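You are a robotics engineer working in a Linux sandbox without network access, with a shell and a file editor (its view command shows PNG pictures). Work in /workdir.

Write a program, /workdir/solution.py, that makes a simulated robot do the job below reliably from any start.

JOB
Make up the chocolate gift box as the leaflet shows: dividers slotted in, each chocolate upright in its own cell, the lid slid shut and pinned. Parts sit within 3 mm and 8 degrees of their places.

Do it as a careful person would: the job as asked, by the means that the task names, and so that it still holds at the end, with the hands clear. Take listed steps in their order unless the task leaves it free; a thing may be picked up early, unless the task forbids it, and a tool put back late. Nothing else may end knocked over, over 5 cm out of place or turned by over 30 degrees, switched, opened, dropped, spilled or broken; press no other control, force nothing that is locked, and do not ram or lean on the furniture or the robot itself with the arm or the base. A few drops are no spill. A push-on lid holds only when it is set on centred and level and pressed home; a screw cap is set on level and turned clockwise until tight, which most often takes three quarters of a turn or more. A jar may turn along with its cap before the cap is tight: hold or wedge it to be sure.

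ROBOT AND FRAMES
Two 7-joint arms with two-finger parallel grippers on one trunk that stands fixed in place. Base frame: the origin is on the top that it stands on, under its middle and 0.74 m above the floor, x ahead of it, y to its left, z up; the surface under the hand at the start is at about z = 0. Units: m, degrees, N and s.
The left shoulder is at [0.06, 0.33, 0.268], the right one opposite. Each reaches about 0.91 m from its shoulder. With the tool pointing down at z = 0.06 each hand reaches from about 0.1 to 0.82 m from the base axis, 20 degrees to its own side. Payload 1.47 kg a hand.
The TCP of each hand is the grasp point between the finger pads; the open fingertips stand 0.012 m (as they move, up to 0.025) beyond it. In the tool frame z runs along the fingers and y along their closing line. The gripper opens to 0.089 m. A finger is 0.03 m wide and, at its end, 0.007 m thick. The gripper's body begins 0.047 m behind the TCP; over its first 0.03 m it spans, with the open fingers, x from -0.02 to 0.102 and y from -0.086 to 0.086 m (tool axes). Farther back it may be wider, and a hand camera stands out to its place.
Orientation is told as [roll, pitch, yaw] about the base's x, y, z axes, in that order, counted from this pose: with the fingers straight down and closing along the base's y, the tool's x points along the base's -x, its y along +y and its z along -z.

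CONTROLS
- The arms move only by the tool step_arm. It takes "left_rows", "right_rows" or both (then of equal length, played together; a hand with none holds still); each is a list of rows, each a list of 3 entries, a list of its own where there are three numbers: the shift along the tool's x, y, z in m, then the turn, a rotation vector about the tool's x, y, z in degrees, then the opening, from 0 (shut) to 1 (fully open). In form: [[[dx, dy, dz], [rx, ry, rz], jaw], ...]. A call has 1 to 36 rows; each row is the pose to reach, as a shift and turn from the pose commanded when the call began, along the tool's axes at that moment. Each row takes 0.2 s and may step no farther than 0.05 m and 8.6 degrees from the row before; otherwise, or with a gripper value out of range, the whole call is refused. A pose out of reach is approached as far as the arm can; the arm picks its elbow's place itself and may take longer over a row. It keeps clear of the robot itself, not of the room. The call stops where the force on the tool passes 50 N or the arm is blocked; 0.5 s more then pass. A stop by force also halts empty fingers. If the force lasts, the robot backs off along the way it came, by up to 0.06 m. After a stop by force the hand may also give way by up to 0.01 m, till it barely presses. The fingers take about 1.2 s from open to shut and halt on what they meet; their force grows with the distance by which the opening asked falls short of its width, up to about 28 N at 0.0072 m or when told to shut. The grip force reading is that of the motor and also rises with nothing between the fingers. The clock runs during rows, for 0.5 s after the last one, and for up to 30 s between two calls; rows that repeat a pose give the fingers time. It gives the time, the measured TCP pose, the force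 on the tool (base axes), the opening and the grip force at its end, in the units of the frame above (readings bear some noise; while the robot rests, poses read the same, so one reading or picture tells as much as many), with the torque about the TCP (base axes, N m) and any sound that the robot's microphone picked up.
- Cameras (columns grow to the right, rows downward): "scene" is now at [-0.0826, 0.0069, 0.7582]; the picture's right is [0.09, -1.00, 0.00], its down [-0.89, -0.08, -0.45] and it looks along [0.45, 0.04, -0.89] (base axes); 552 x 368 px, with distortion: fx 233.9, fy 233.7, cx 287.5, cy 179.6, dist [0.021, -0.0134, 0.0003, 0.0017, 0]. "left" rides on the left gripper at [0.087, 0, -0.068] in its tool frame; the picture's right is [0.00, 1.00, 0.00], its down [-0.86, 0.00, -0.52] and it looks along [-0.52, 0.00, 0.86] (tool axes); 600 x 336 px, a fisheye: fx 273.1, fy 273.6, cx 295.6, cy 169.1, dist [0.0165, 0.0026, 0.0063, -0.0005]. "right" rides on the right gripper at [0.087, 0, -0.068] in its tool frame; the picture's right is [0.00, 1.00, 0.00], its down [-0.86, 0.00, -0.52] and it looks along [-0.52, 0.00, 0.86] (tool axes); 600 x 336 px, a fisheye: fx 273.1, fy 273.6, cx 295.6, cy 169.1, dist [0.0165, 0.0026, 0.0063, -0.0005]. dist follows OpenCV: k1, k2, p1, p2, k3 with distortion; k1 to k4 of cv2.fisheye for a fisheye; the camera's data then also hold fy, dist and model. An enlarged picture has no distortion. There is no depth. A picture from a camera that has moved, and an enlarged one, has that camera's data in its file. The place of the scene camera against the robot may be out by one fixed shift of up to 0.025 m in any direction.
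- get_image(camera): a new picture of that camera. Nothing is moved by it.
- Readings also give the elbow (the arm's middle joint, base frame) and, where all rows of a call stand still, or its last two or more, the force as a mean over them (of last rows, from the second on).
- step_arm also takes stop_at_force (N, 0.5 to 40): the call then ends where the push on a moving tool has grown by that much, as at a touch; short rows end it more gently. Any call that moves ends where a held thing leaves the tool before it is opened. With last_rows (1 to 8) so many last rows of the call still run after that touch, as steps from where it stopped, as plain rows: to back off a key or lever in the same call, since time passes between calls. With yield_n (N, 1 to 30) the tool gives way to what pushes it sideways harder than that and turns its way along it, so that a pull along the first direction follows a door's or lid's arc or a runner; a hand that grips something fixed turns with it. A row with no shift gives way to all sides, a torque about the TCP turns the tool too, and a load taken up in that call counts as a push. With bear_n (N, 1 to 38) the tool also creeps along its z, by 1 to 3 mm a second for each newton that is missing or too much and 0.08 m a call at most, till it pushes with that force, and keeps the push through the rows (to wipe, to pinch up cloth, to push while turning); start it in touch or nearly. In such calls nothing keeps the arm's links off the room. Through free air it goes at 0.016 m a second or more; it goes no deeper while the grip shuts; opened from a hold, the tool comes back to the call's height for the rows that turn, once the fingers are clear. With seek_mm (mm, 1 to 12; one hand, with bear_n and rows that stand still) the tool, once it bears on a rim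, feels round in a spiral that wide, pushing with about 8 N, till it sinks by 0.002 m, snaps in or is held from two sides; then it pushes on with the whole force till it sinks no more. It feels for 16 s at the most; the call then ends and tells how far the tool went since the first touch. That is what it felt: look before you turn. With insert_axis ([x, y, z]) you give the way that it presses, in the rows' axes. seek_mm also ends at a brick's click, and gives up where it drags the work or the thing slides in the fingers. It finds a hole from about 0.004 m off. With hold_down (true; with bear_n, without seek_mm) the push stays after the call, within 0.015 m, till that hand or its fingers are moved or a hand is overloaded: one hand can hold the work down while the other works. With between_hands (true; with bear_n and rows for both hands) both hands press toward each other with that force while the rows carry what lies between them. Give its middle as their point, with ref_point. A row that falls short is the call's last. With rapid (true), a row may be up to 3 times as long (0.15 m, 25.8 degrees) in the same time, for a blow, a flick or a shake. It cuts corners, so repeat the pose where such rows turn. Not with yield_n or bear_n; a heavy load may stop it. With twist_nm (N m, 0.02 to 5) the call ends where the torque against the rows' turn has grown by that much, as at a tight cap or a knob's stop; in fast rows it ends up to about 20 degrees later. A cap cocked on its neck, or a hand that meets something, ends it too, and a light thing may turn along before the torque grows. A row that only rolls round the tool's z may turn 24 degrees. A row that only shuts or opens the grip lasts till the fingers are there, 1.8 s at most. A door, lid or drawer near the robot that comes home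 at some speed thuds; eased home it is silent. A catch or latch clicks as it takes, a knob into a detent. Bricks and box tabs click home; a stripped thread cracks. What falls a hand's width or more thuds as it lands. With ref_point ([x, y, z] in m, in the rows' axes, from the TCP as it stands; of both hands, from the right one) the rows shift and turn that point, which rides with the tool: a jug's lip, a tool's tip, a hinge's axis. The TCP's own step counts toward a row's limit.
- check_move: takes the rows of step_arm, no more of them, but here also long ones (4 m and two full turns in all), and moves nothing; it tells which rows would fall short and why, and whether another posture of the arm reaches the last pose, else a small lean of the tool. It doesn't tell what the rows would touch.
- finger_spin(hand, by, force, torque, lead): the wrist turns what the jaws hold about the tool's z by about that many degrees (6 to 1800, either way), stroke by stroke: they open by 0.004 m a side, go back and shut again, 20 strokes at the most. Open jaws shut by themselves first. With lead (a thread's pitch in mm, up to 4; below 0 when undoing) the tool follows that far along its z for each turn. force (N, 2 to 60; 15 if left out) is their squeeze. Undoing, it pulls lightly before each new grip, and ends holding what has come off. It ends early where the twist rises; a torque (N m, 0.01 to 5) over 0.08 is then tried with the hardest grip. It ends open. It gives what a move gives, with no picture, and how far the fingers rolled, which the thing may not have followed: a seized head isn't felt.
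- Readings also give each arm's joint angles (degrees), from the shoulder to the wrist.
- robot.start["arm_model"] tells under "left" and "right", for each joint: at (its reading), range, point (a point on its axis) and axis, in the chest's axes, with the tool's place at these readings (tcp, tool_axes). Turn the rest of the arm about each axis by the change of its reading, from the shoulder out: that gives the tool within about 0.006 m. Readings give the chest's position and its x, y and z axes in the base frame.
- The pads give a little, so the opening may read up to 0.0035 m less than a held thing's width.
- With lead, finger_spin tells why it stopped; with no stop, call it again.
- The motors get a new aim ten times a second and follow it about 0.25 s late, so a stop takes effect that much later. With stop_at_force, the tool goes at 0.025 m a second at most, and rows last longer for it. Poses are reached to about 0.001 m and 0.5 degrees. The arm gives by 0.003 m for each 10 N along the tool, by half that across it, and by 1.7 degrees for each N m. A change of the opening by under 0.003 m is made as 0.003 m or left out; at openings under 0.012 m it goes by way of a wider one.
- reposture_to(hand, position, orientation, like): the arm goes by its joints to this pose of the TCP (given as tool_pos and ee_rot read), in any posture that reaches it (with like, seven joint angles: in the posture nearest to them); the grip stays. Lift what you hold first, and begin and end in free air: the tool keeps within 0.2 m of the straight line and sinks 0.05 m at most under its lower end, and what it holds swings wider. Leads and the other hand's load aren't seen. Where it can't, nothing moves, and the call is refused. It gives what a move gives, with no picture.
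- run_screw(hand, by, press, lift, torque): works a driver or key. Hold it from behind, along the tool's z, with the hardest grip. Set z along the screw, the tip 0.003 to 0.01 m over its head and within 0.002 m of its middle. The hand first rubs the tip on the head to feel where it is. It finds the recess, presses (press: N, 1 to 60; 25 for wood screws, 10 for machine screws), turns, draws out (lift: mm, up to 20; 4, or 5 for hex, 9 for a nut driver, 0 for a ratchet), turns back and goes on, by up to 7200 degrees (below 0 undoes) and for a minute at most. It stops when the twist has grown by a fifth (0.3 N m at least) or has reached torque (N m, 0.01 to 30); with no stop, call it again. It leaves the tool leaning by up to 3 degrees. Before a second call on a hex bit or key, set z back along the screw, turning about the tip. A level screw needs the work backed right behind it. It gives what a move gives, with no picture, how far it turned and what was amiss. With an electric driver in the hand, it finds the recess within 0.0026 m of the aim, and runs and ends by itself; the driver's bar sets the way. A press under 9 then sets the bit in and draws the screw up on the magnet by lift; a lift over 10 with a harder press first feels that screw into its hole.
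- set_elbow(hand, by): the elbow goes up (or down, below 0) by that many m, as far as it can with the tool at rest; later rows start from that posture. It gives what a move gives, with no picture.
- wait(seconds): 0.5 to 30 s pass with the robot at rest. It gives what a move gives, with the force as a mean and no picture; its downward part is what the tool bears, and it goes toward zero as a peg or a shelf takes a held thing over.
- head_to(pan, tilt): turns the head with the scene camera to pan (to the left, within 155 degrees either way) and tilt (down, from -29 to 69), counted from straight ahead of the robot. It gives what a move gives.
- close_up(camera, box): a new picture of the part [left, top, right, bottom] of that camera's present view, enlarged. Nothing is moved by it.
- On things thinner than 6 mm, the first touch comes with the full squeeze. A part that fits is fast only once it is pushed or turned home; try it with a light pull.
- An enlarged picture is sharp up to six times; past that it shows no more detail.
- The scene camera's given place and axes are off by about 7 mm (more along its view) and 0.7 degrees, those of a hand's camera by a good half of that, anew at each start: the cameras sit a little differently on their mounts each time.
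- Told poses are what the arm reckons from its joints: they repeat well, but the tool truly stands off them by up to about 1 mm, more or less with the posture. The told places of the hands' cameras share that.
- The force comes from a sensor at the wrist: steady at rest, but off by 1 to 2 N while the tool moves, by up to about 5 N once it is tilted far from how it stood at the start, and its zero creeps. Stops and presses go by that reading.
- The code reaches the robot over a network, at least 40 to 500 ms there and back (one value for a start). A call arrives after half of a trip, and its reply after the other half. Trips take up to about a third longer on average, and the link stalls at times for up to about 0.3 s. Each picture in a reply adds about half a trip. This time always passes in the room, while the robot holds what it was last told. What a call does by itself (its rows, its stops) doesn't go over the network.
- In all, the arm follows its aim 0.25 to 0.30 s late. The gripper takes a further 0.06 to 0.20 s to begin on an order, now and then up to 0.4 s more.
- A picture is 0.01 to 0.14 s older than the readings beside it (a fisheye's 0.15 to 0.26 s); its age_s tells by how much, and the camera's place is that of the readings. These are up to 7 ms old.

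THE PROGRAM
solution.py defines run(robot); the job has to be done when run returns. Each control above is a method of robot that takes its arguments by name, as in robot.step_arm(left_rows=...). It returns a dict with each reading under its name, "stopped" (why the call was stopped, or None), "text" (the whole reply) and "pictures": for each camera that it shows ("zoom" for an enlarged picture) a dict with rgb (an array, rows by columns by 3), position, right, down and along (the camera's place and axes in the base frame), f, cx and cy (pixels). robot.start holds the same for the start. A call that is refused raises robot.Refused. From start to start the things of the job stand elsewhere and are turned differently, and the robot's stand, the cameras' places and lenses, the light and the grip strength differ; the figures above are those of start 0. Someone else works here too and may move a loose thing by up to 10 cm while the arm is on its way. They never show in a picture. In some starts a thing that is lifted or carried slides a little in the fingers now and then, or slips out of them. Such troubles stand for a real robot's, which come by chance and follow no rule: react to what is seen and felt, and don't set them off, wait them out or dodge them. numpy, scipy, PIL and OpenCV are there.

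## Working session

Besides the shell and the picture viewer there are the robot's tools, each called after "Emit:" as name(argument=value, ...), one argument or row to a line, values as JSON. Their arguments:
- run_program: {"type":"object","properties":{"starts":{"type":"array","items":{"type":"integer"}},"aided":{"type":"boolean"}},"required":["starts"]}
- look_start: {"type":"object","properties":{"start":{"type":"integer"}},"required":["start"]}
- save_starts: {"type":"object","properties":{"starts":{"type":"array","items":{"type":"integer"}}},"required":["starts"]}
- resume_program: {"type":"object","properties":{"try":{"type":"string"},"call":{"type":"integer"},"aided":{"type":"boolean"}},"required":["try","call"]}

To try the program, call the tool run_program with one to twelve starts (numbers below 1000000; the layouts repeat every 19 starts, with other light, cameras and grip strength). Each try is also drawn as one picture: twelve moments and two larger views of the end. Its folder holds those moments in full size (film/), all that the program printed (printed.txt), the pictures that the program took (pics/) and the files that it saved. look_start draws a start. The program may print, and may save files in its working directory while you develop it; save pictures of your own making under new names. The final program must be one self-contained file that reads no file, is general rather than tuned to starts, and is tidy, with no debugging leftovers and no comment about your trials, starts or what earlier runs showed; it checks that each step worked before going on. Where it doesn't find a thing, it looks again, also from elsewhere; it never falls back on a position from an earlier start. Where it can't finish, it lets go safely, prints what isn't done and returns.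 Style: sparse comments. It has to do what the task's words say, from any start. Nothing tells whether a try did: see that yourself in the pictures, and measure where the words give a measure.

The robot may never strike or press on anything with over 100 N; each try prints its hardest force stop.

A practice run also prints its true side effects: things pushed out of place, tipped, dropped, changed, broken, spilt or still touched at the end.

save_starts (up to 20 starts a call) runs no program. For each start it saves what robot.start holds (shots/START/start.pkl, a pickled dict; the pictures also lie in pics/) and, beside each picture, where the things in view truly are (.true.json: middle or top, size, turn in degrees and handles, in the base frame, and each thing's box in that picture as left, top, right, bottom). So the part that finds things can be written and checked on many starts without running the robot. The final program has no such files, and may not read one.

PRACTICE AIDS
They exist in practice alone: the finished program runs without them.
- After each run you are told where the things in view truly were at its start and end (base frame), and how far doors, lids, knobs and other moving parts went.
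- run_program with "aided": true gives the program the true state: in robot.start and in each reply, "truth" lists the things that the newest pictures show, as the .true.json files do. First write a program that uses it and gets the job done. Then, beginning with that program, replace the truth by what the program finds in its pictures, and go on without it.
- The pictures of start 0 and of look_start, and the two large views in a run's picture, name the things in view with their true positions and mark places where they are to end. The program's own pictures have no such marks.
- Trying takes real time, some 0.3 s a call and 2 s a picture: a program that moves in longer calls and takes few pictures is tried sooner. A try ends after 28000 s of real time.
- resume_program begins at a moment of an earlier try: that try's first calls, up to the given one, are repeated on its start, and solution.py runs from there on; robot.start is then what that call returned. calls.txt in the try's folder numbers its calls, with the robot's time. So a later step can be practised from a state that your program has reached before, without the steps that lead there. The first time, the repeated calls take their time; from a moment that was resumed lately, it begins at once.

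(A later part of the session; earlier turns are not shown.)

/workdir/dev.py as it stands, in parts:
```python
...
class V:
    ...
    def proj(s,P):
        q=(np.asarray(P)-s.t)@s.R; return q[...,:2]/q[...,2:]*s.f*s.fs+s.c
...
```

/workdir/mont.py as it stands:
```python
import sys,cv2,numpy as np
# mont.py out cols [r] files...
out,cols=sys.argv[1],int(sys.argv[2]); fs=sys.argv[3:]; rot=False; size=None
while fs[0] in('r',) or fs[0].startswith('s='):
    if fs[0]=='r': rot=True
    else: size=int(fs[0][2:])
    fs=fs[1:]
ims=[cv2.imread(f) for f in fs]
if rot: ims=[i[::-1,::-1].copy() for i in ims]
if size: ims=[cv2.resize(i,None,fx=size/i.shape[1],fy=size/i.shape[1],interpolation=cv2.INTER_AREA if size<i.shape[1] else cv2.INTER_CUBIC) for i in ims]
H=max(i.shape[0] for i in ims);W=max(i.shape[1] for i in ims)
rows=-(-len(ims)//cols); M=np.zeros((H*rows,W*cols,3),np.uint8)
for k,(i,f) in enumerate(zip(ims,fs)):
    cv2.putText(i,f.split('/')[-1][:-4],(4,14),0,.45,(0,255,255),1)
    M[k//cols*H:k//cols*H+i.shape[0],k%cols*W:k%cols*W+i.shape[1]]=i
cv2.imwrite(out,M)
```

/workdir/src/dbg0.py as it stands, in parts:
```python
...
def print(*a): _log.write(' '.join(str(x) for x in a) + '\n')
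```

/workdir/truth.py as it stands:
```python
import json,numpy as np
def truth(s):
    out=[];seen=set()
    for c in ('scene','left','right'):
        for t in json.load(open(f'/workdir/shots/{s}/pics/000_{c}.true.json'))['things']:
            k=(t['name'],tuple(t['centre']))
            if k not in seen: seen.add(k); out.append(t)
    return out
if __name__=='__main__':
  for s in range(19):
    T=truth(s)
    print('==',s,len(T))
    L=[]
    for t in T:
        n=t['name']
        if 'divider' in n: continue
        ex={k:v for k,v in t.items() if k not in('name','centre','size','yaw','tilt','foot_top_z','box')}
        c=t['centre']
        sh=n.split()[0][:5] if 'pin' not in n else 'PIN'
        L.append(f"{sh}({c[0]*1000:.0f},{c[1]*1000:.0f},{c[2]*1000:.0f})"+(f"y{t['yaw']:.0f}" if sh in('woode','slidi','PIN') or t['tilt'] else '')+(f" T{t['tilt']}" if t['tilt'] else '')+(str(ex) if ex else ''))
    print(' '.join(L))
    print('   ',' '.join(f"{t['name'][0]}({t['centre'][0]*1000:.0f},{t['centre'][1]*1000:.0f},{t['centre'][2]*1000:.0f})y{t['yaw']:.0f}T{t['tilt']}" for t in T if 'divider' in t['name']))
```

```bash
cd /workdir && python3 truth.py; python3 mont.py tmp/a.png 2 runs/008_start10/sv0.png runs/008_start10/sv1.png runs/008_start10/sv2.png runs/008_start10/sv3.png
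```

```text
== 0 16
woode(369,66,23)y-88 moss(476,228,13) toads(429,286,26) stump(292,454,12) snowd(225,79,14) acorn(408,434,15) moss(368,498,13) toads(257,186,14) stump(185,134,12) snowd(212,-68,14) slidi(338,-130,9)y-96 PIN(114,201,6)y9 T78
    l(277,-309,19)y-112T0 l(315,-325,19)y-112T0 s(354,-341,19)y-112T0 s(393,-357,19)y-112T0
== 1 16
woode(331,-38,23)y-93 moss(275,324,13) toads(308,391,14) stump(363,409,12) snowd(475,126,14) acorn(459,34,15) moss(197,209,25) toads(206,-42,14) stump(325,100,24) snowd(148,108,11)y63 T121 slidi(251,-250,9)y-82 PIN(452,184,6)y-147 T78
    l(350,-486,19)y-58T0 l(386,-463,19)y-58T0 s(421,-441,19)y-58T0 s(457,-418,19)y-58T0
== 2 16
woode(289,-95,23)y-93 moss(203,310,13) toads(204,149,26) stump(191,57,12) snowd(424,-112,14) acorn(296,42,18)y146 T26 moss(330,336,13) toads(293,217,26) stump(383,233,13)y97 T94 snowd(415,82,11)y99 T121 slidi(322,-292,9)y-96 PIN(469,207,6)y124 T78
    l(308,-494,19)y-96T0 l(350,-498,19)y-96T0 s(392,-503,19)y-96T0 s(434,-508,19)y-96T0
== 3 16
woode(348,58,23)y-93 moss(459,245,13) toads(326,334,26) stump(303,213,24) snowd(456,178,14) acorn(461,84,15) moss(145,262,13) toads(266,432,14) stump(232,386,12) snowd(225,129,14) slidi(293,-131,9)y-84 PIN(461,309,7)y-9 T78
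    l(334,-328,19)y-84T0 l(376,-324,19)y-84T0 s(417,-319,19)y-84T0 s(459,-315,19)y-84T0
== 4 16
woode(185,-104,23)y-88 moss(257,198,13) toads(60,-80,14) stump(305,-23,12) snowd(320,50,11)y-46 T121 acorn(77,46,13)y-85 T108 moss(206,153,25) toads(82,95,13)y-83 T95 stump(116,237,12) snowd(68,-204,14) slidi(228,-306,9)y-89 PIN(16,189,6)y-143 T78
    l(116,-513,19)y-103T0 l(157,-522,19)y-103T0 s(198,-532,19)y-103T0 s(239,-541,19)y-103T0
== 5 16
woode(283,-75,23)y-85 moss(399,242,13) toads(410,180,14) stump(187,190,12) snowd(403,19,11)y48 T121 acorn(157,-28,15) moss(355,191,25) toads(347,364,14) stump(407,-172,12) snowd(151,-186,14) slidi(295,-260,9)y-93 PIN(117,223,6)y-79 T78
    l(364,-492,19)y-65T0 l(402,-474,19)y-65T0 s(440,-457,19)y-65T0 s(478,-439,19)y-65T0
== 6 16
woode(365,-25,23)y-94 moss(404,331,13) toads(245,220,14) stump(235,29,12) snowd(361,235,26) acorn(308,242,27) moss(245,102,13) toads(461,100,14) stump(380,409,12) snowd(473,266,14) slidi(243,-205,9)y-89 PIN(302,387,6)y107 T78
    l(188,-440,19)y-62T0 l(225,-420,19)y-62T0 s(262,-400,19)y-62T0 s(299,-380,19)y-62T0
== 7 16
woode(368,-41,23)y-91 moss(240,119,13) toads(463,243,14) stump(199,276,12) snowd(425,292,14) acorn(218,25,15) moss(445,346,13) toads(384,397,14) stump(253,361,12) snowd(470,75,14) slidi(394,-241,9)y-68 PIN(357,300,6)y76 T78
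    l(313,-453,19)y-79T0 l(354,-445,19)y-79T0 s(395,-437,19)y-79T0 s(437,-429,19)y-79T0
== 8 16
woode(373,-45,23)y-90 moss(309,131,25) toads(476,168,14) stump(357,402,12) snowd(474,83,14) acorn(205,-63,15) moss(322,219,25) toads(279,350,14) stump(468,296,12) snowd(238,250,14) slidi(335,-225,9)y-90 PIN(400,374,30)y-16 T6
    l(186,-418,19)y-76T0 l(226,-408,19)y-76T0 s(267,-398,19)y-76T0 s(308,-387,19)y-76T0
== 9 16
woode(348,-26,23)y-90 moss(455,181,15)y31 T15 toads(324,421,14) stump(237,-75,12) snowd(461,-64,14) acorn(214,278,15) moss(331,94,25) toads(412,344,14) stump(461,-137,12) snowd(204,-11,14) slidi(298,-222,9)y24 PIN(163,231,6)y-173 T78
    l(337,-401,19)y-116T0 l(374,-420,19)y-116T0 s(412,-438,19)y-116T0 s(450,-456,19)y-116T0
== 10 16
woode(348,-26,23)y-90 moss(460,122,13) toads(422,327,14) stump(453,-25,12) snowd(488,230,14) acorn(285,383,15) moss(466,27,13) toads(405,68,13)y-175 T95 stump(357,267,24) snowd(221,266,14) slidi(397,-244,9)y-87 PIN(211,-33,6)y-145 T78
    l(343,-468,19)y-61T0 l(379,-448,19)y-61T0 s(416,-428,19)y-61T0 s(453,-407,19)y-61T0
== 11 16
woode(278,-129,23)y-98 moss(238,313,13) toads(348,54,14) stump(271,132,24) snowd(126,178,14) acorn(101,-92,15) moss(141,-174,13) toads(318,-33,13)y-4 T95 stump(363,198,12) snowd(191,150,26) slidi(242,-328,9)y-97 PIN(324,358,6)y-151 T78
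    l(143,-546,19)y-68T0 l(182,-530,19)y-68T0 s(221,-514,19)y-68T0 s(259,-498,19)y-68T0
== 12 16
woode(354,-27,23)y-88 moss(282,355,13) toads(296,187,26) stump(384,103,24) snowd(478,-111,14) acorn(476,266,15) moss(238,1,13) toads(359,268,26) stump(237,198,12) snowd(458,178,14) slidi(346,-209,9)y-93 PIN(435,343,6)y-38 T78
    l(186,-402,19)y-82T0 l(228,-396,19)y-82T0 s(269,-391,19)y-82T0 s(311,-385,19)y-82T0
== 13 16
woode(301,-231,23)y-90 moss(214,49,25) toads(350,190,14) stump(418,-103,12) snowd(169,-311,14) acorn(144,-243,15) moss(417,129,13) toads(209,139,14) stump(418,0,12) snowd(368,36,26) slidi(317,-422,9)y-99 PIN(267,195,6)y49 T78
    l(296,-599,19)y-101T0 l(337,-607,19)y-101T0 s(378,-615,19)y-101T0 s(419,-623,19)y-101T0
== 14 16
woode(347,57,23)y-91 moss(309,425,14)y93 T148 toads(469,52,14) stump(264,403,12) snowd(474,166,14) acorn(312,212,27) moss(462,249,13) toads(370,507,14) stump(231,100,12) snowd(229,233,11)y41 T121 slidi(392,-130,9)y-78 PIN(185,390,6)y16 T78
    l(325,-320,19)y-110T0 l(364,-334,19)y-110T0 s(404,-348,19)y-110T0 s(443,-362,19)y-110T0
== 15 16
woode(344,-32,23)y-83 moss(360,244,25) toads(398,400,14) stump(200,100,12) snowd(344,409,14) acorn(225,-82,15) moss(203,284,13)y157 T180 toads(473,55,14) stump(416,149,17)y138 T28 snowd(190,28,14) slidi(392,-223,9)y-94 PIN(554,317,6)y-4 T78
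    l(259,-417,19)y-93T0 l(300,-419,19)y-93T0 s(342,-421,19)y-93T0 s(384,-423,19)y-93T0
== 16 16
woode(345,-33,23)y-87 moss(463,121,13) toads(172,201,14) stump(427,316,12) snowd(255,70,11)y169 T121 acorn(463,-110,15) moss(210,30,13) toads(232,307,13)y-123 T126 stump(500,259,12) snowd(392,213,11)y48 T121 slidi(271,-234,9)y-89 PIN(246,347,6)y42 T78
    l(242,-447,19)y-79T0 l(283,-440,19)y-79T0 s(324,-432,19)y-79T0 s(366,-424,19)y-79T0
== 17 16
woode(322,-25,23)y-68 moss(248,165,15)y15 T16 toads(465,207,13)y87 T95 stump(240,114,12) snowd(473,98,14) acorn(258,344,15) moss(369,185,25) toads(291,409,14) stump(415,340,12) snowd(483,273,14) slidi(348,-223,9)y-90 PIN(474,43,6)y-37 T78
    l(285,-449,19)y-58T0 l(320,-427,19)y-58T0 s(356,-405,19)y-58T0 s(392,-382,19)y-58T0
== 18 16
woode(298,-226,23)y-90 moss(340,208,13) toads(184,-211,14) stump(263,-48,24) snowd(408,-203,14) acorn(203,-73,27) moss(213,128,13) toads(404,109,14) stump(410,47,12) snowd(415,-309,14) slidi(262,-405,9)y-89 PIN(153,132,6)y-75 T78
    l(284,-661,19)y-64T0 l(322,-642,19)y-64T0 s(360,-624,19)y-64T0 s(397,-605,19)y-64T0
```

View /workdir/tmp/a.png

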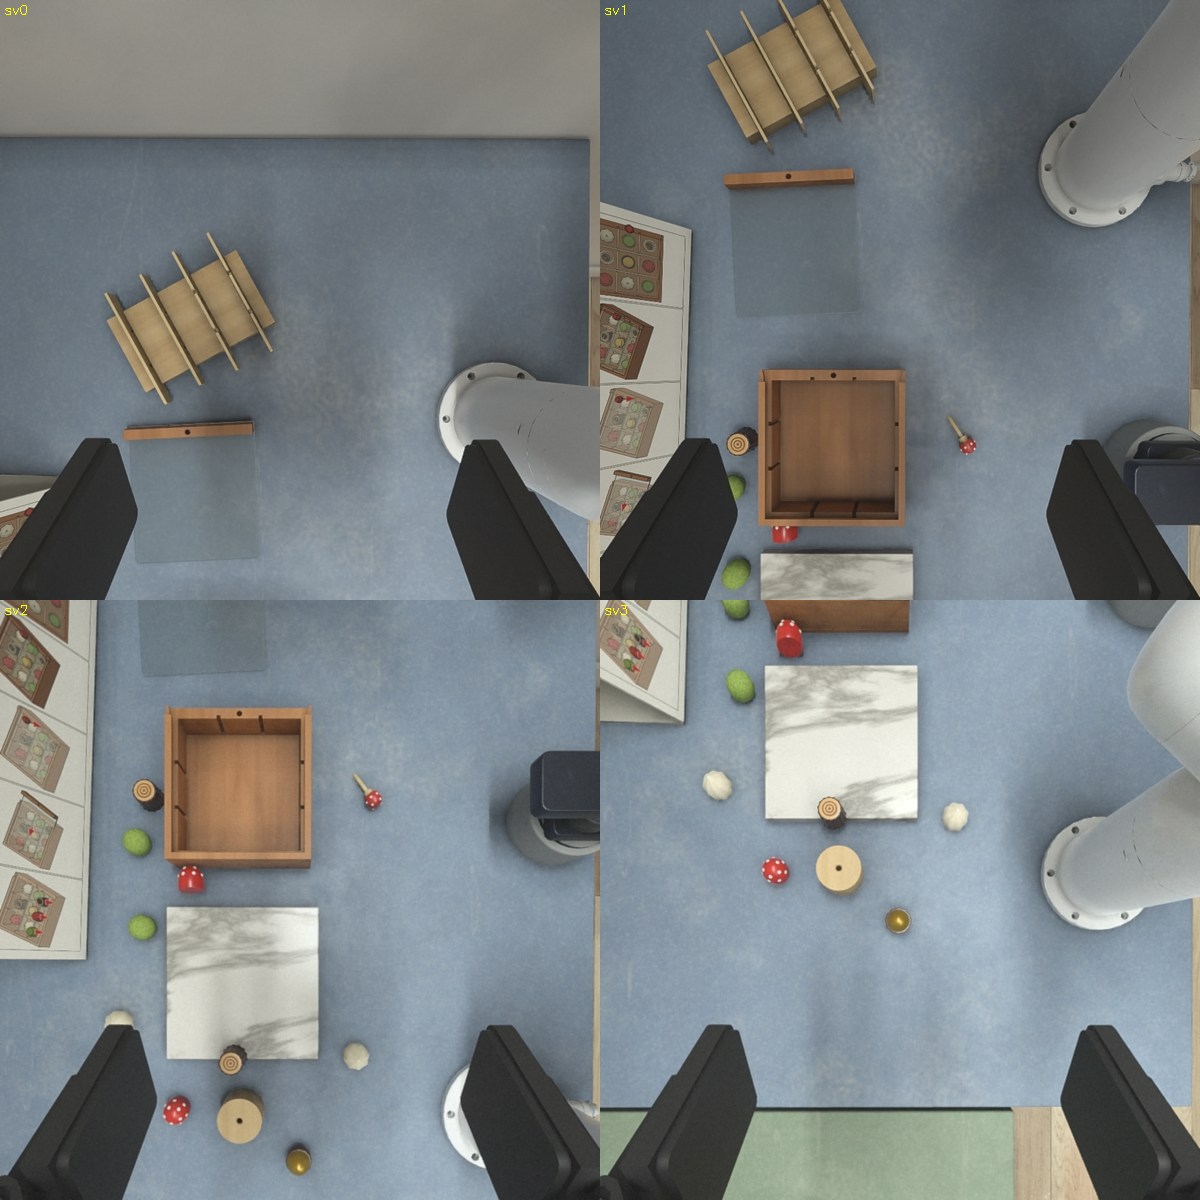

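View /workdir/start0/pics/000_scene.png

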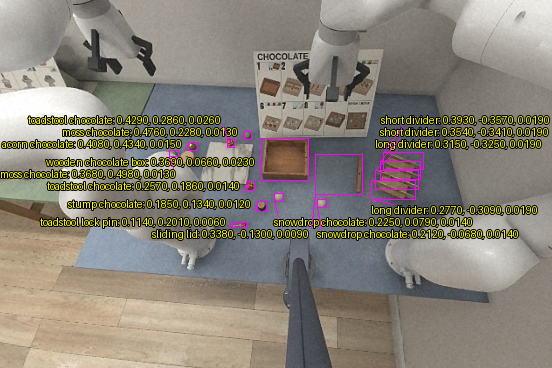

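```bash
cd /workdir && cat > m5.py <<'E'
from dev import *
from truth import truth
import re,collections
rows=collections.defaultdict(list)
for d in sorted(glob.glob('runs/00[78]_start*')):
    s=int(d.split('start')[1]); T=truth(s); line=[]
    for k in range(4):
        v=V(f'{d}/sv{k}.pkl'); L=np.log(cv2.GaussianBlur(v.rgb.astype(np.float32),(0,0),1)+4)
        F=np.stack([L[...,0]-L[...,1],L[...,2]-L[...,1],L[...,1]],-1)
        b=F[...,1]-F[...,0]; m=(b>np.percentile(b,60))&(b<np.percentile(b,90))&(F[...,2]>4); tab=np.median(F[m],0); line.append(tab)
        for t in T:
            c=np.array(t['centre']); n=t['name'].split()[0]
            if 'divider' in t['name'] or 'lid' in t['name'] or 'pin' in t['name'] or t['tilt']>10: continue
            c[2]+=0.011 if n!='wooden' else -.018
            u=v.proj(c).round().astype(int)
            if 10<u[0]<590 and 10<u[1]<420: rows[n].append(np.median(F[u[1]-5:u[1]+6,u[0]-5:u[0]+6].reshape(-1,3),0)-tab)
    print(s,np.array(line).round(2).ravel())
for n,r in rows.items():
    r=np.array(r); print(n,len(r),'5%',np.percentile(r,5,0),'med',np.median(r,0),'95%',np.percentile(r,95,0))
E
python3 m5.py; cd runs/006_start3; python3 ../../mont.py ../../tmp/a.png 4 s=380 snow_40.png stump_40.png toad_40.png moss_40.png snow_0.png stump_0.png toad_0.png moss_0.png acorn_40.png acorn_0.png pin_40.png pin_0.png
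```

```text
16 [-0.05  0.11  4.81 -0.05  0.11  4.74 -0.06  0.09  4.93 -0.06  0.09  4.86]
4 [-0.04  0.07  4.84 -0.03  0.06  4.65 -0.07  0.07  4.9  -0.07  0.07  4.83]
9 [-0.05  0.08  4.61 -0.05  0.08  4.61 -0.05  0.07  4.73 -0.05  0.07  4.82]
0 [-0.06  0.05  4.7  -0.07  0.06  4.79 -0.06  0.08  4.92 -0.06  0.08  5.01]
1 [-0.06  0.09  4.68 -0.06  0.1   4.79 -0.07  0.08  4.89 -0.07  0.08  4.95]
10 [-0.09  0.07  4.78 -0.09  0.07  4.75 -0.11  0.08  5.01 -0.11  0.08  5.09]
11 [-0.14  0.13  4.92 -0.13  0.13  4.88 -0.08  0.11  4.75 -0.08  0.11  4.86]
13 [-0.05  0.07  4.83 -0.05  0.07  4.87 -0.03  0.08  4.95 -0.03  0.08  5.  ]
14 [-0.07  0.06  4.87 -0.08  0.07  4.94 -0.08  0.07  5.13 -0.08  0.07  5.18]
2 [-0.09  0.11  4.78 -0.09  0.11  4.9  -0.08  0.11  5.05 -0.08  0.11  4.98]
3 [-0.09  0.08  4.66 -0.1   0.09  4.68 -0.06  0.07  4.81 -0.06  0.07  4.88]
5 [-0.02  0.03  4.68 -0.02  0.03  4.73 -0.11  0.09  4.83 -0.11  0.1   4.81]
6 [ 0.02  0.05  4.74  0.01  0.05  4.73 -0.07  0.1   5.03 -0.07  0.1   5.04]
7 [-0.32  0.23  4.71 -0.31  0.23  4.85 -0.09  0.12  4.81 -0.09  0.12  5.  ]
8 [-0.06  0.08  4.72 -0.06  0.09  4.74 -0.04  0.07  4.83 -0.05  0.07  4.85]
acorn 18 5% [ 0.217 -0.84  -0.281] med [ 0.271 -0.742 -0.144] 95% [ 0.297 -0.459 -0.026]
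wooden 23 5% [ 0.371 -0.463 -0.182] med [ 0.401 -0.419 -0.08 ] 95% [ 0.419 -0.36   0.01 ]
moss 39 5% [-0.058 -0.725 -0.004] med [-0.051 -0.712  0.132] 95% [-0.043 -0.564  0.206]
toadstool 36 5% [ 0.617 -0.172 -0.639] med [ 0.864 -0.159 -0.523] 95% [ 0.987 -0.116 -0.349]
stump 41 5% [ 0.146 -0.456 -0.092] med [ 0.3   -0.385  0.034] 95% [ 0.336 -0.188  0.339]
snowdrop 37 5% [ 0.017 -0.225 -0.064] med [ 0.126 -0.214  0.363] 95% [ 0.132 -0.02   0.442]
```

View /workdir/tmp/a.png

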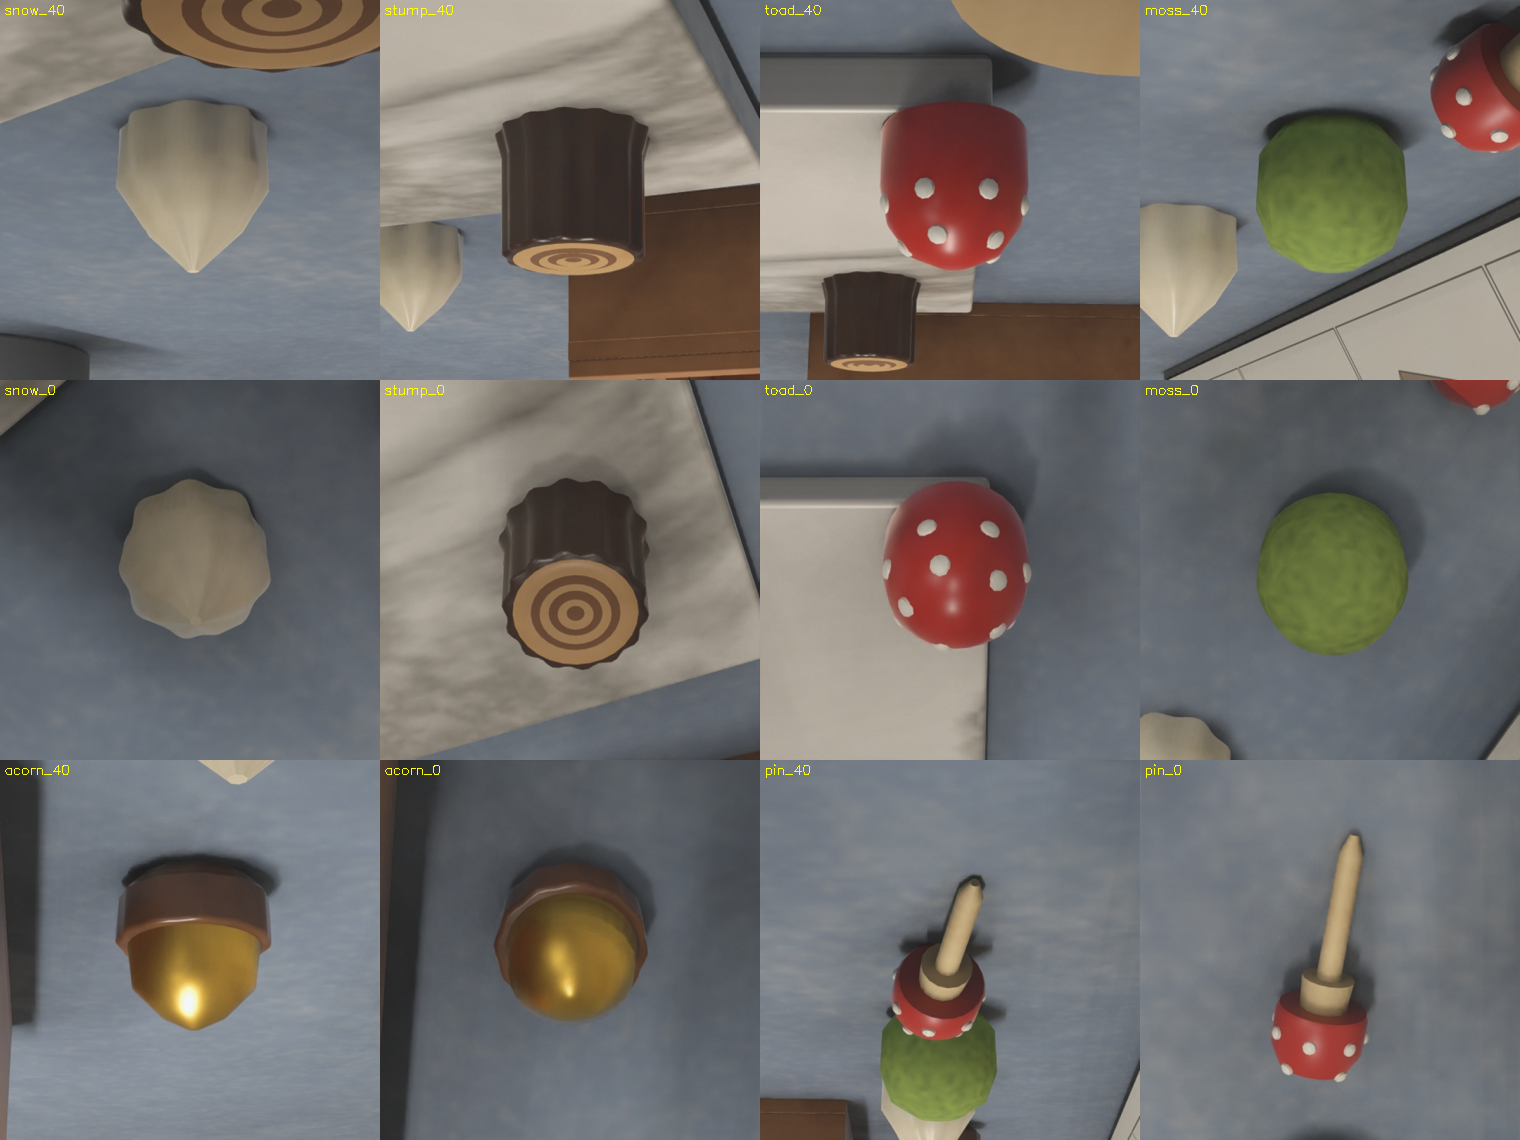

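```bash
cd /workdir && python3 -c "
from dev import *
for s in (10,7,6,5):
  for k in (1,3):
    v=V(f'runs/008_start{s}/sv{k}.pkl'); print(s,k,v.rgb.dtype,np.median(v.rgb[250:350,330:400].reshape(-1,3),0), np.median(v.rgb[520:560,20:60].reshape(-1,3),0))
"; python3 mont.py tmp/a.png 4 s=400 runs/008_start{7,6,5,0,2,13}/sv{0,2}.png
```

```text
10 1 uint8 [108. 117. 124.] [43. 42. 40.]
10 3 uint8 [166. 185. 198.] [61. 62. 60.]
7 1 uint8 [ 95. 129. 161.] [58. 68. 68.]
7 3 uint8 [153. 167. 187.] [129. 142. 126.]
6 1 uint8 [110. 107. 109.] [52. 46. 43.]
6 3 uint8 [160. 173. 190.] [55. 53. 52.]
5 1 uint8 [106. 106. 107.] [47. 43. 41.]
5 3 uint8 [122. 137. 150.] [47. 47. 46.]
```

View /workdir/tmp/a.png

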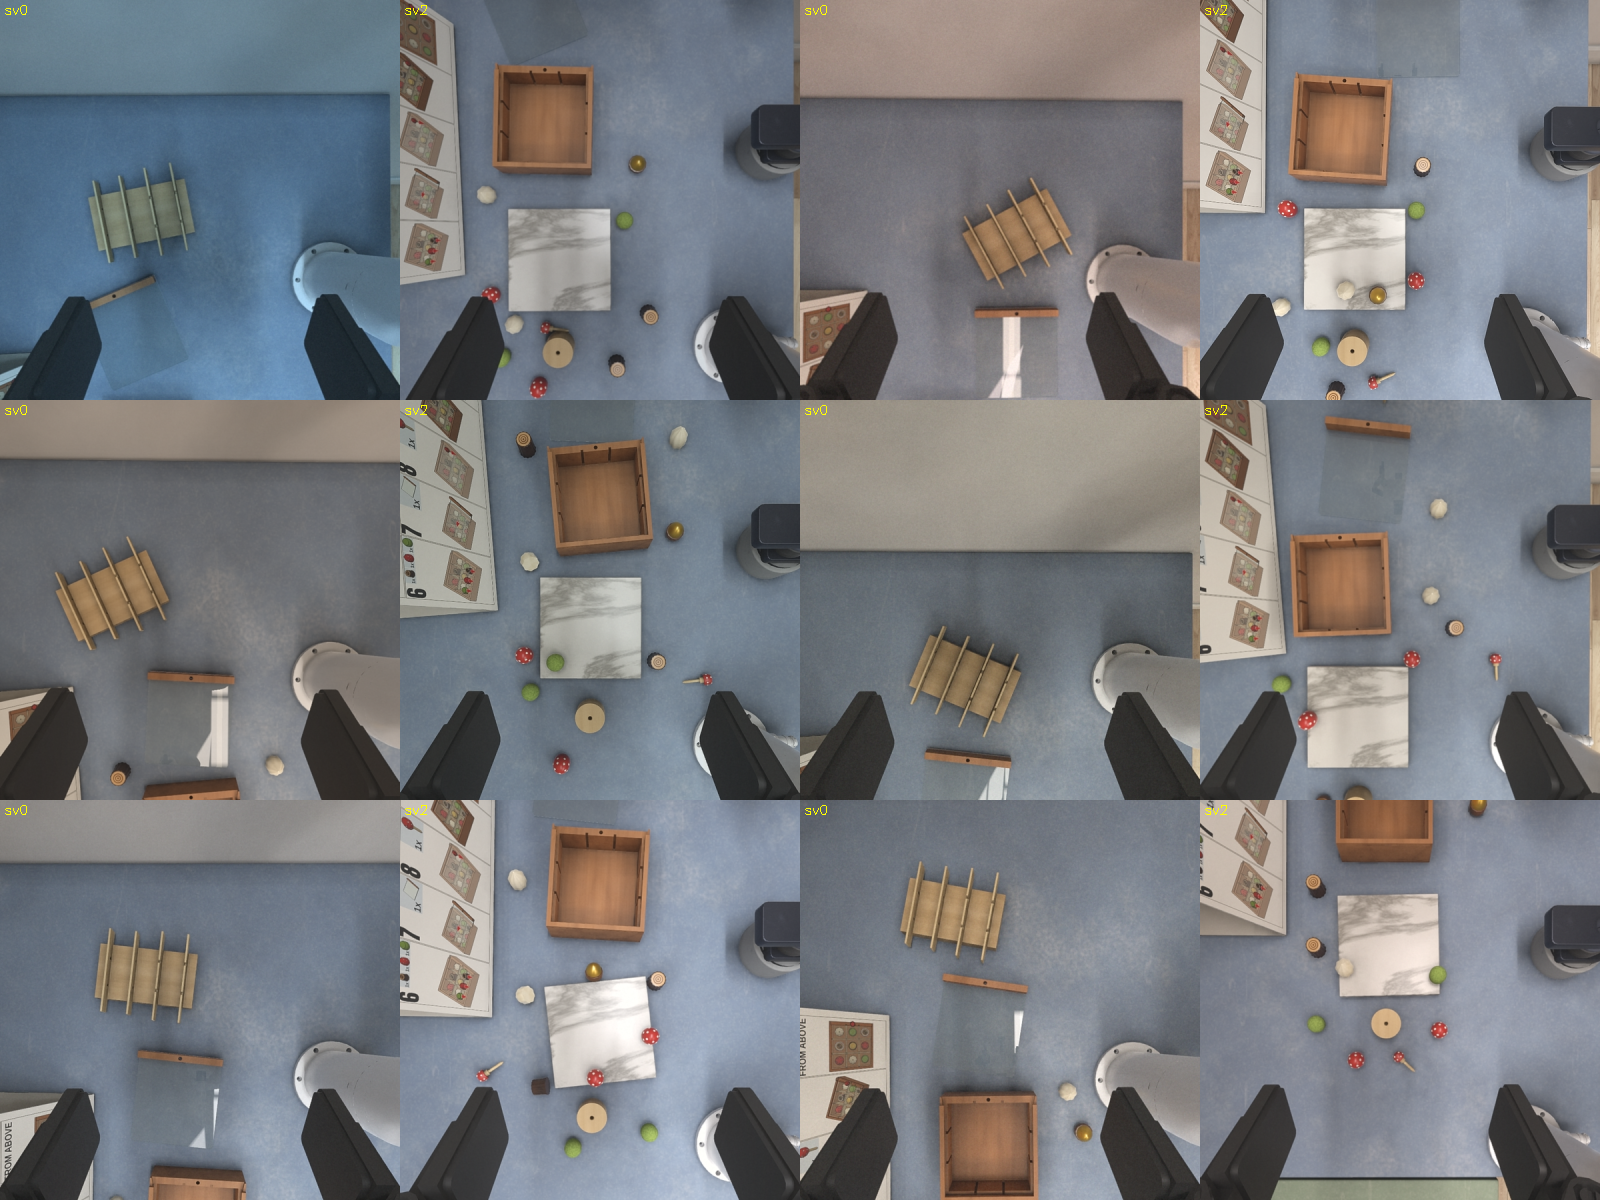

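```bash
cd /workdir && ls runs/004_start3/*.png | tr '\n' ' '; python3 mont.py tmp/a.png 3 s=500 runs/004_start3/hand_*.png runs/004_start3/tip_*.png; python3 -c "
import pickle
s=pickle.load(open('shots/0/start.pkl','rb')); print(s['arm_model']['right'])"
```

```text
runs/004_start3/bar_0.png runs/004_start3/bar_1.png runs/004_start3/bar_2.png runs/004_start3/box_0.png runs/004_start3/box_0_0.png runs/004_start3/box_0_1.png runs/004_start3/box_0_2.png runs/004_start3/box_0_3.png runs/004_start3/box_1.png runs/004_start3/box_2.png runs/004_start3/box_2_0.png runs/004_start3/box_2_1.png runs/004_start3/box_2_2.png runs/004_start3/box_2_3.png runs/004_start3/box_3.png runs/004_start3/box_4.png runs/004_start3/box_4_0.png runs/004_start3/box_4_1.png runs/004_start3/box_4_2.png runs/004_start3/box_4_3.png runs/004_start3/box_5.png runs/004_start3/box_6.png runs/004_start3/box_6_0.png runs/004_start3/box_6_1.png runs/004_start3/box_6_2.png runs/004_start3/box_6_3.png runs/004_start3/box_low.png runs/004_start3/box_low_0.png runs/004_start3/box_low_1.png runs/004_start3/film.png runs/004_start3/fing_0.15.png runs/004_start3/fing_0.32.png runs/004_start3/fing_0.5.png runs/004_start3/fing_0.75.png runs/004_start3/fing_0.png runs/004_start3/fing_1.png runs/004_start3/hand_0_0.32.png runs/004_start3/hand_0_1.png runs/004_start3/hand_1_0.32.png runs/004_start3/hand_1_1.png runs/004_start3/lid_0.png runs/004_start3/lid_1.png runs/004_start3/lid_2.png runs/004_start3/rack_0.png runs/004_start3/rack_0_0.png runs/004_start3/rack_1.png runs/004_start3/rack_1_0.png runs/004_start3/rack_2.png runs/004_start3/rack_2_0.png runs/004_start3/rack_3.png runs/004_start3/rack_3_0.png runs/004_start3/tip_0_0.32.png runs/004_start3/tip_0_0.5.png runs/004_start3/tip_0_0.png runs/004_start3/tip_0_1.png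 runs/004_start3/tip_1_0.32.png runs/004_start3/tip_1_0.5.png runs/004_start3/tip_1_0.png runs/004_start3/tip_1_1.png {'at': [36.55, -8.28, 4.21, 109.85, 0.62, 78.42, -139.44], 'range': [[-175.0, 175.0], [-116.0, 118.0], [-175.0, 175.0], [-3.0, 181.0], [-175.0, 175.0], [-95.0, 178.0], [-175.0, 175.0]], 'point': [[0.06, -0.33, 0.0], [0.06, -0.33, 0.0], [0.0261, -0.3551, 0.29], [0.0654, -0.3212, 0.2975], [0.3315, -0.0921, 0.3047], [0.3315, -0.0921, 0.3047], [0.3892, -0.0426, 0.2077]], 'axis': [[0.0, 0.0, 1.0], [-0.5956, 0.8033, 0.0], [-0.1157, -0.0858, 0.9896], [-0.6524, 0.7578, -0.0106], [0.7438, 0.6375, -0.2008], [-0.6508, 0.7593, 0.0], [0.0, 0.0, -1.0]], 'slides': [False, False, False, False, False, False, False], 'tcp': [0.3892, -0.0426, 0.0579], 'tool_axes': [[-1.0, -0.0007, 0.0], [-0.0007, 1.0, 0.0], [0.0, 0.0, -1.0]]}
```

View /workdir/tmp/a.png

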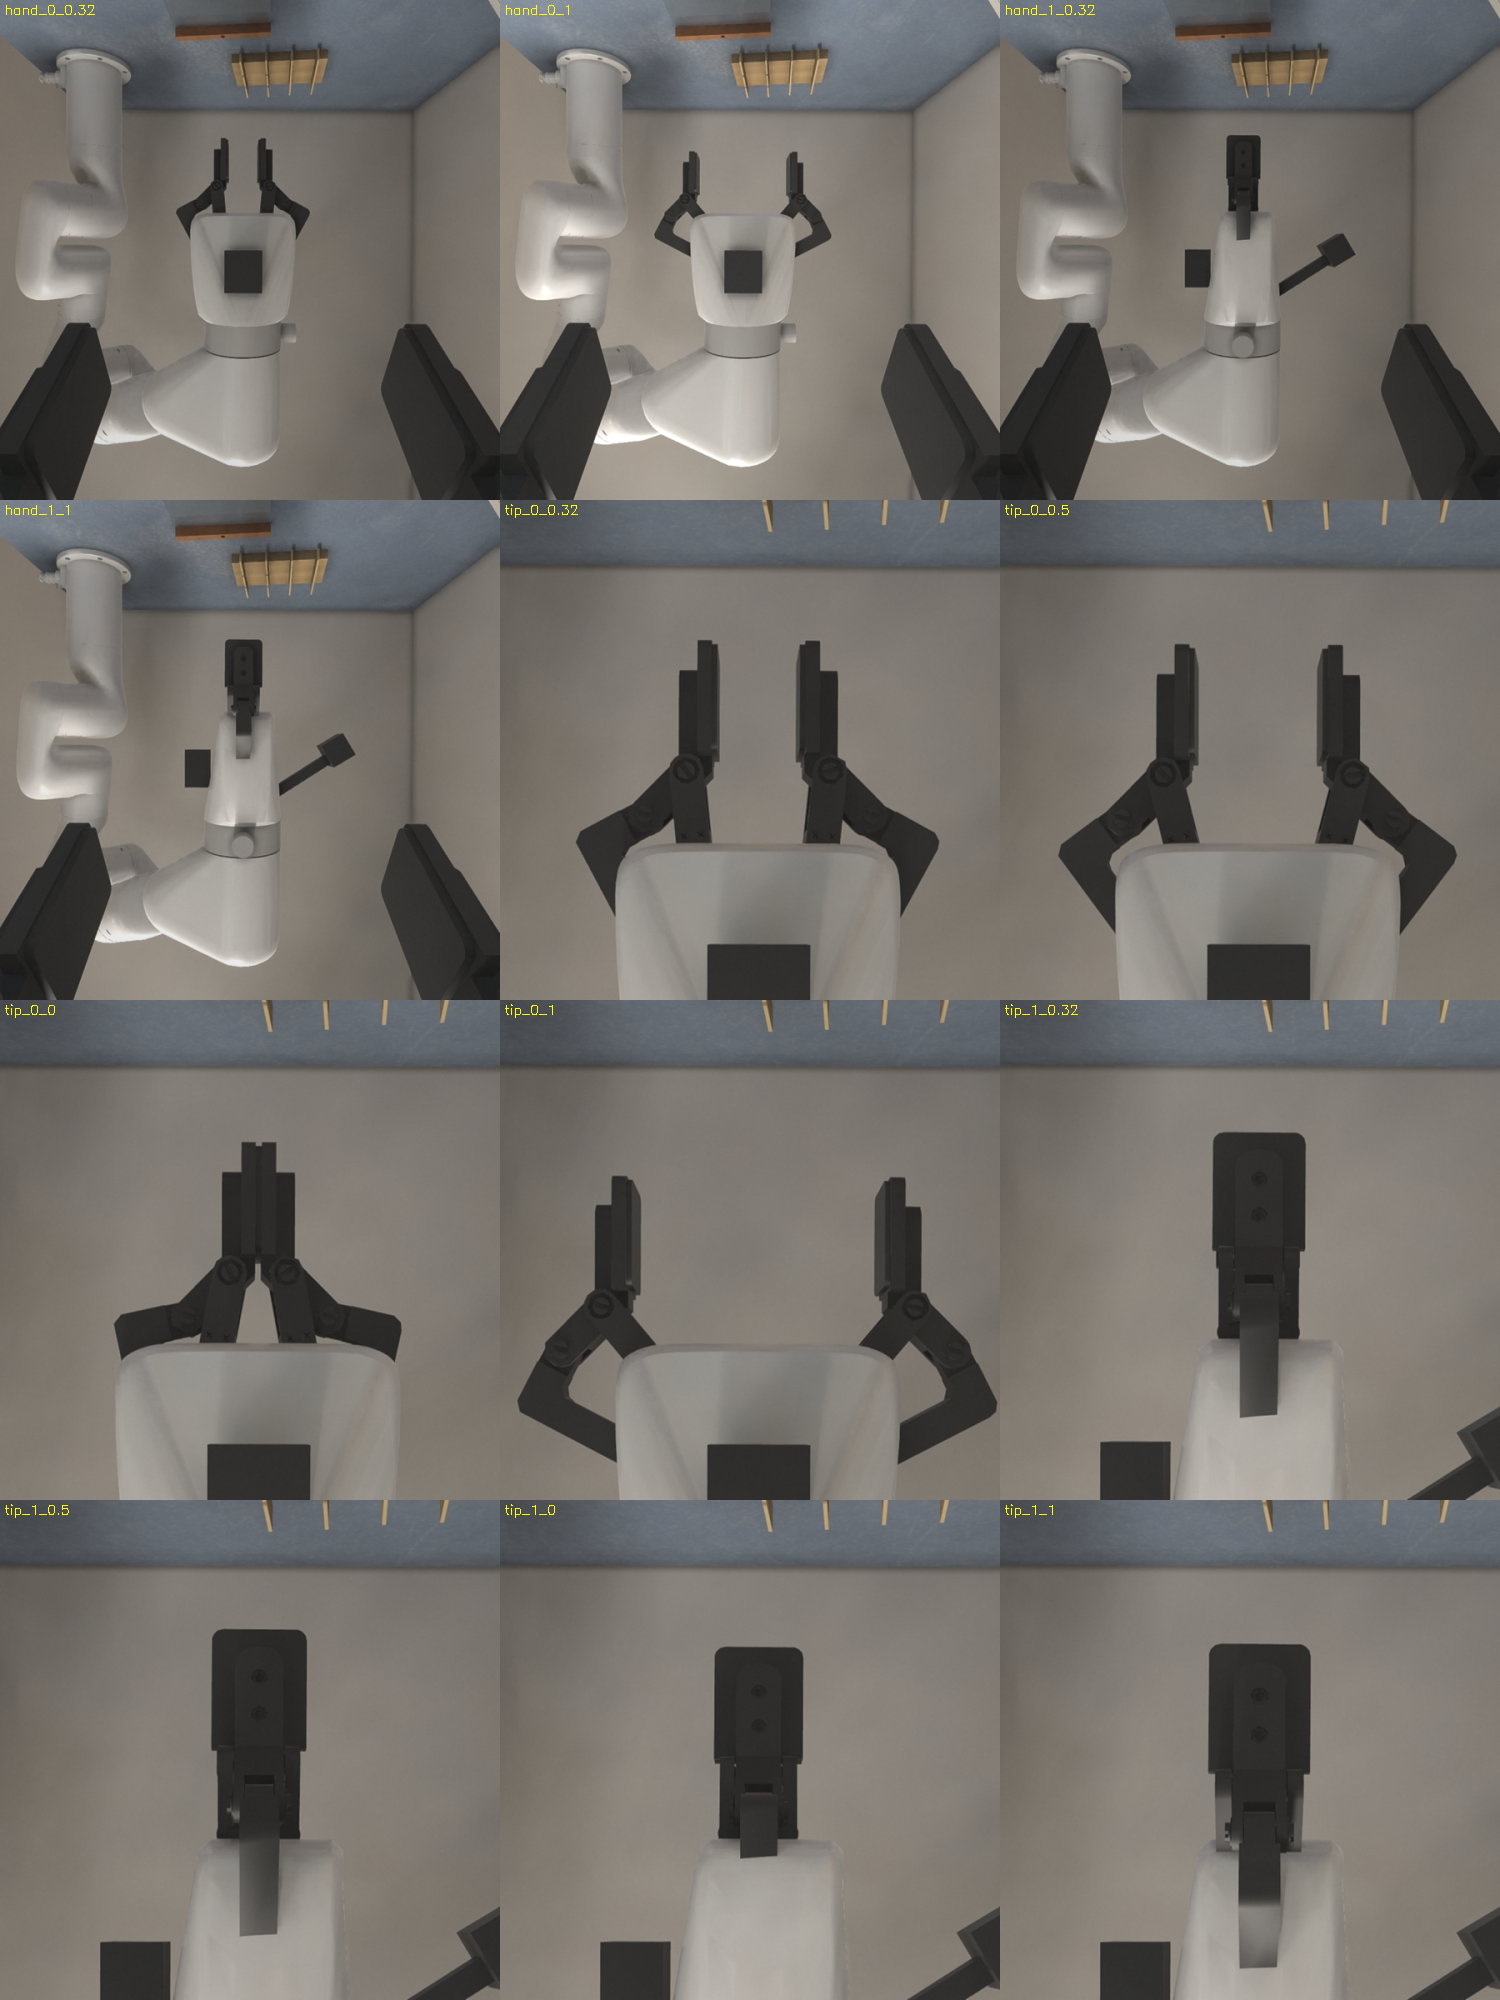

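```bash
cd /workdir
python3 mont.py tmp/a.png 2 runs/008_start11/wide.png runs/007_start4/sv2.png runs/006_start3/rack_0.png runs/006_start3/rack_1.png runs/006_start3/rack_2.png runs/004_start3/bar_1.png
```

```text
(no output)
```

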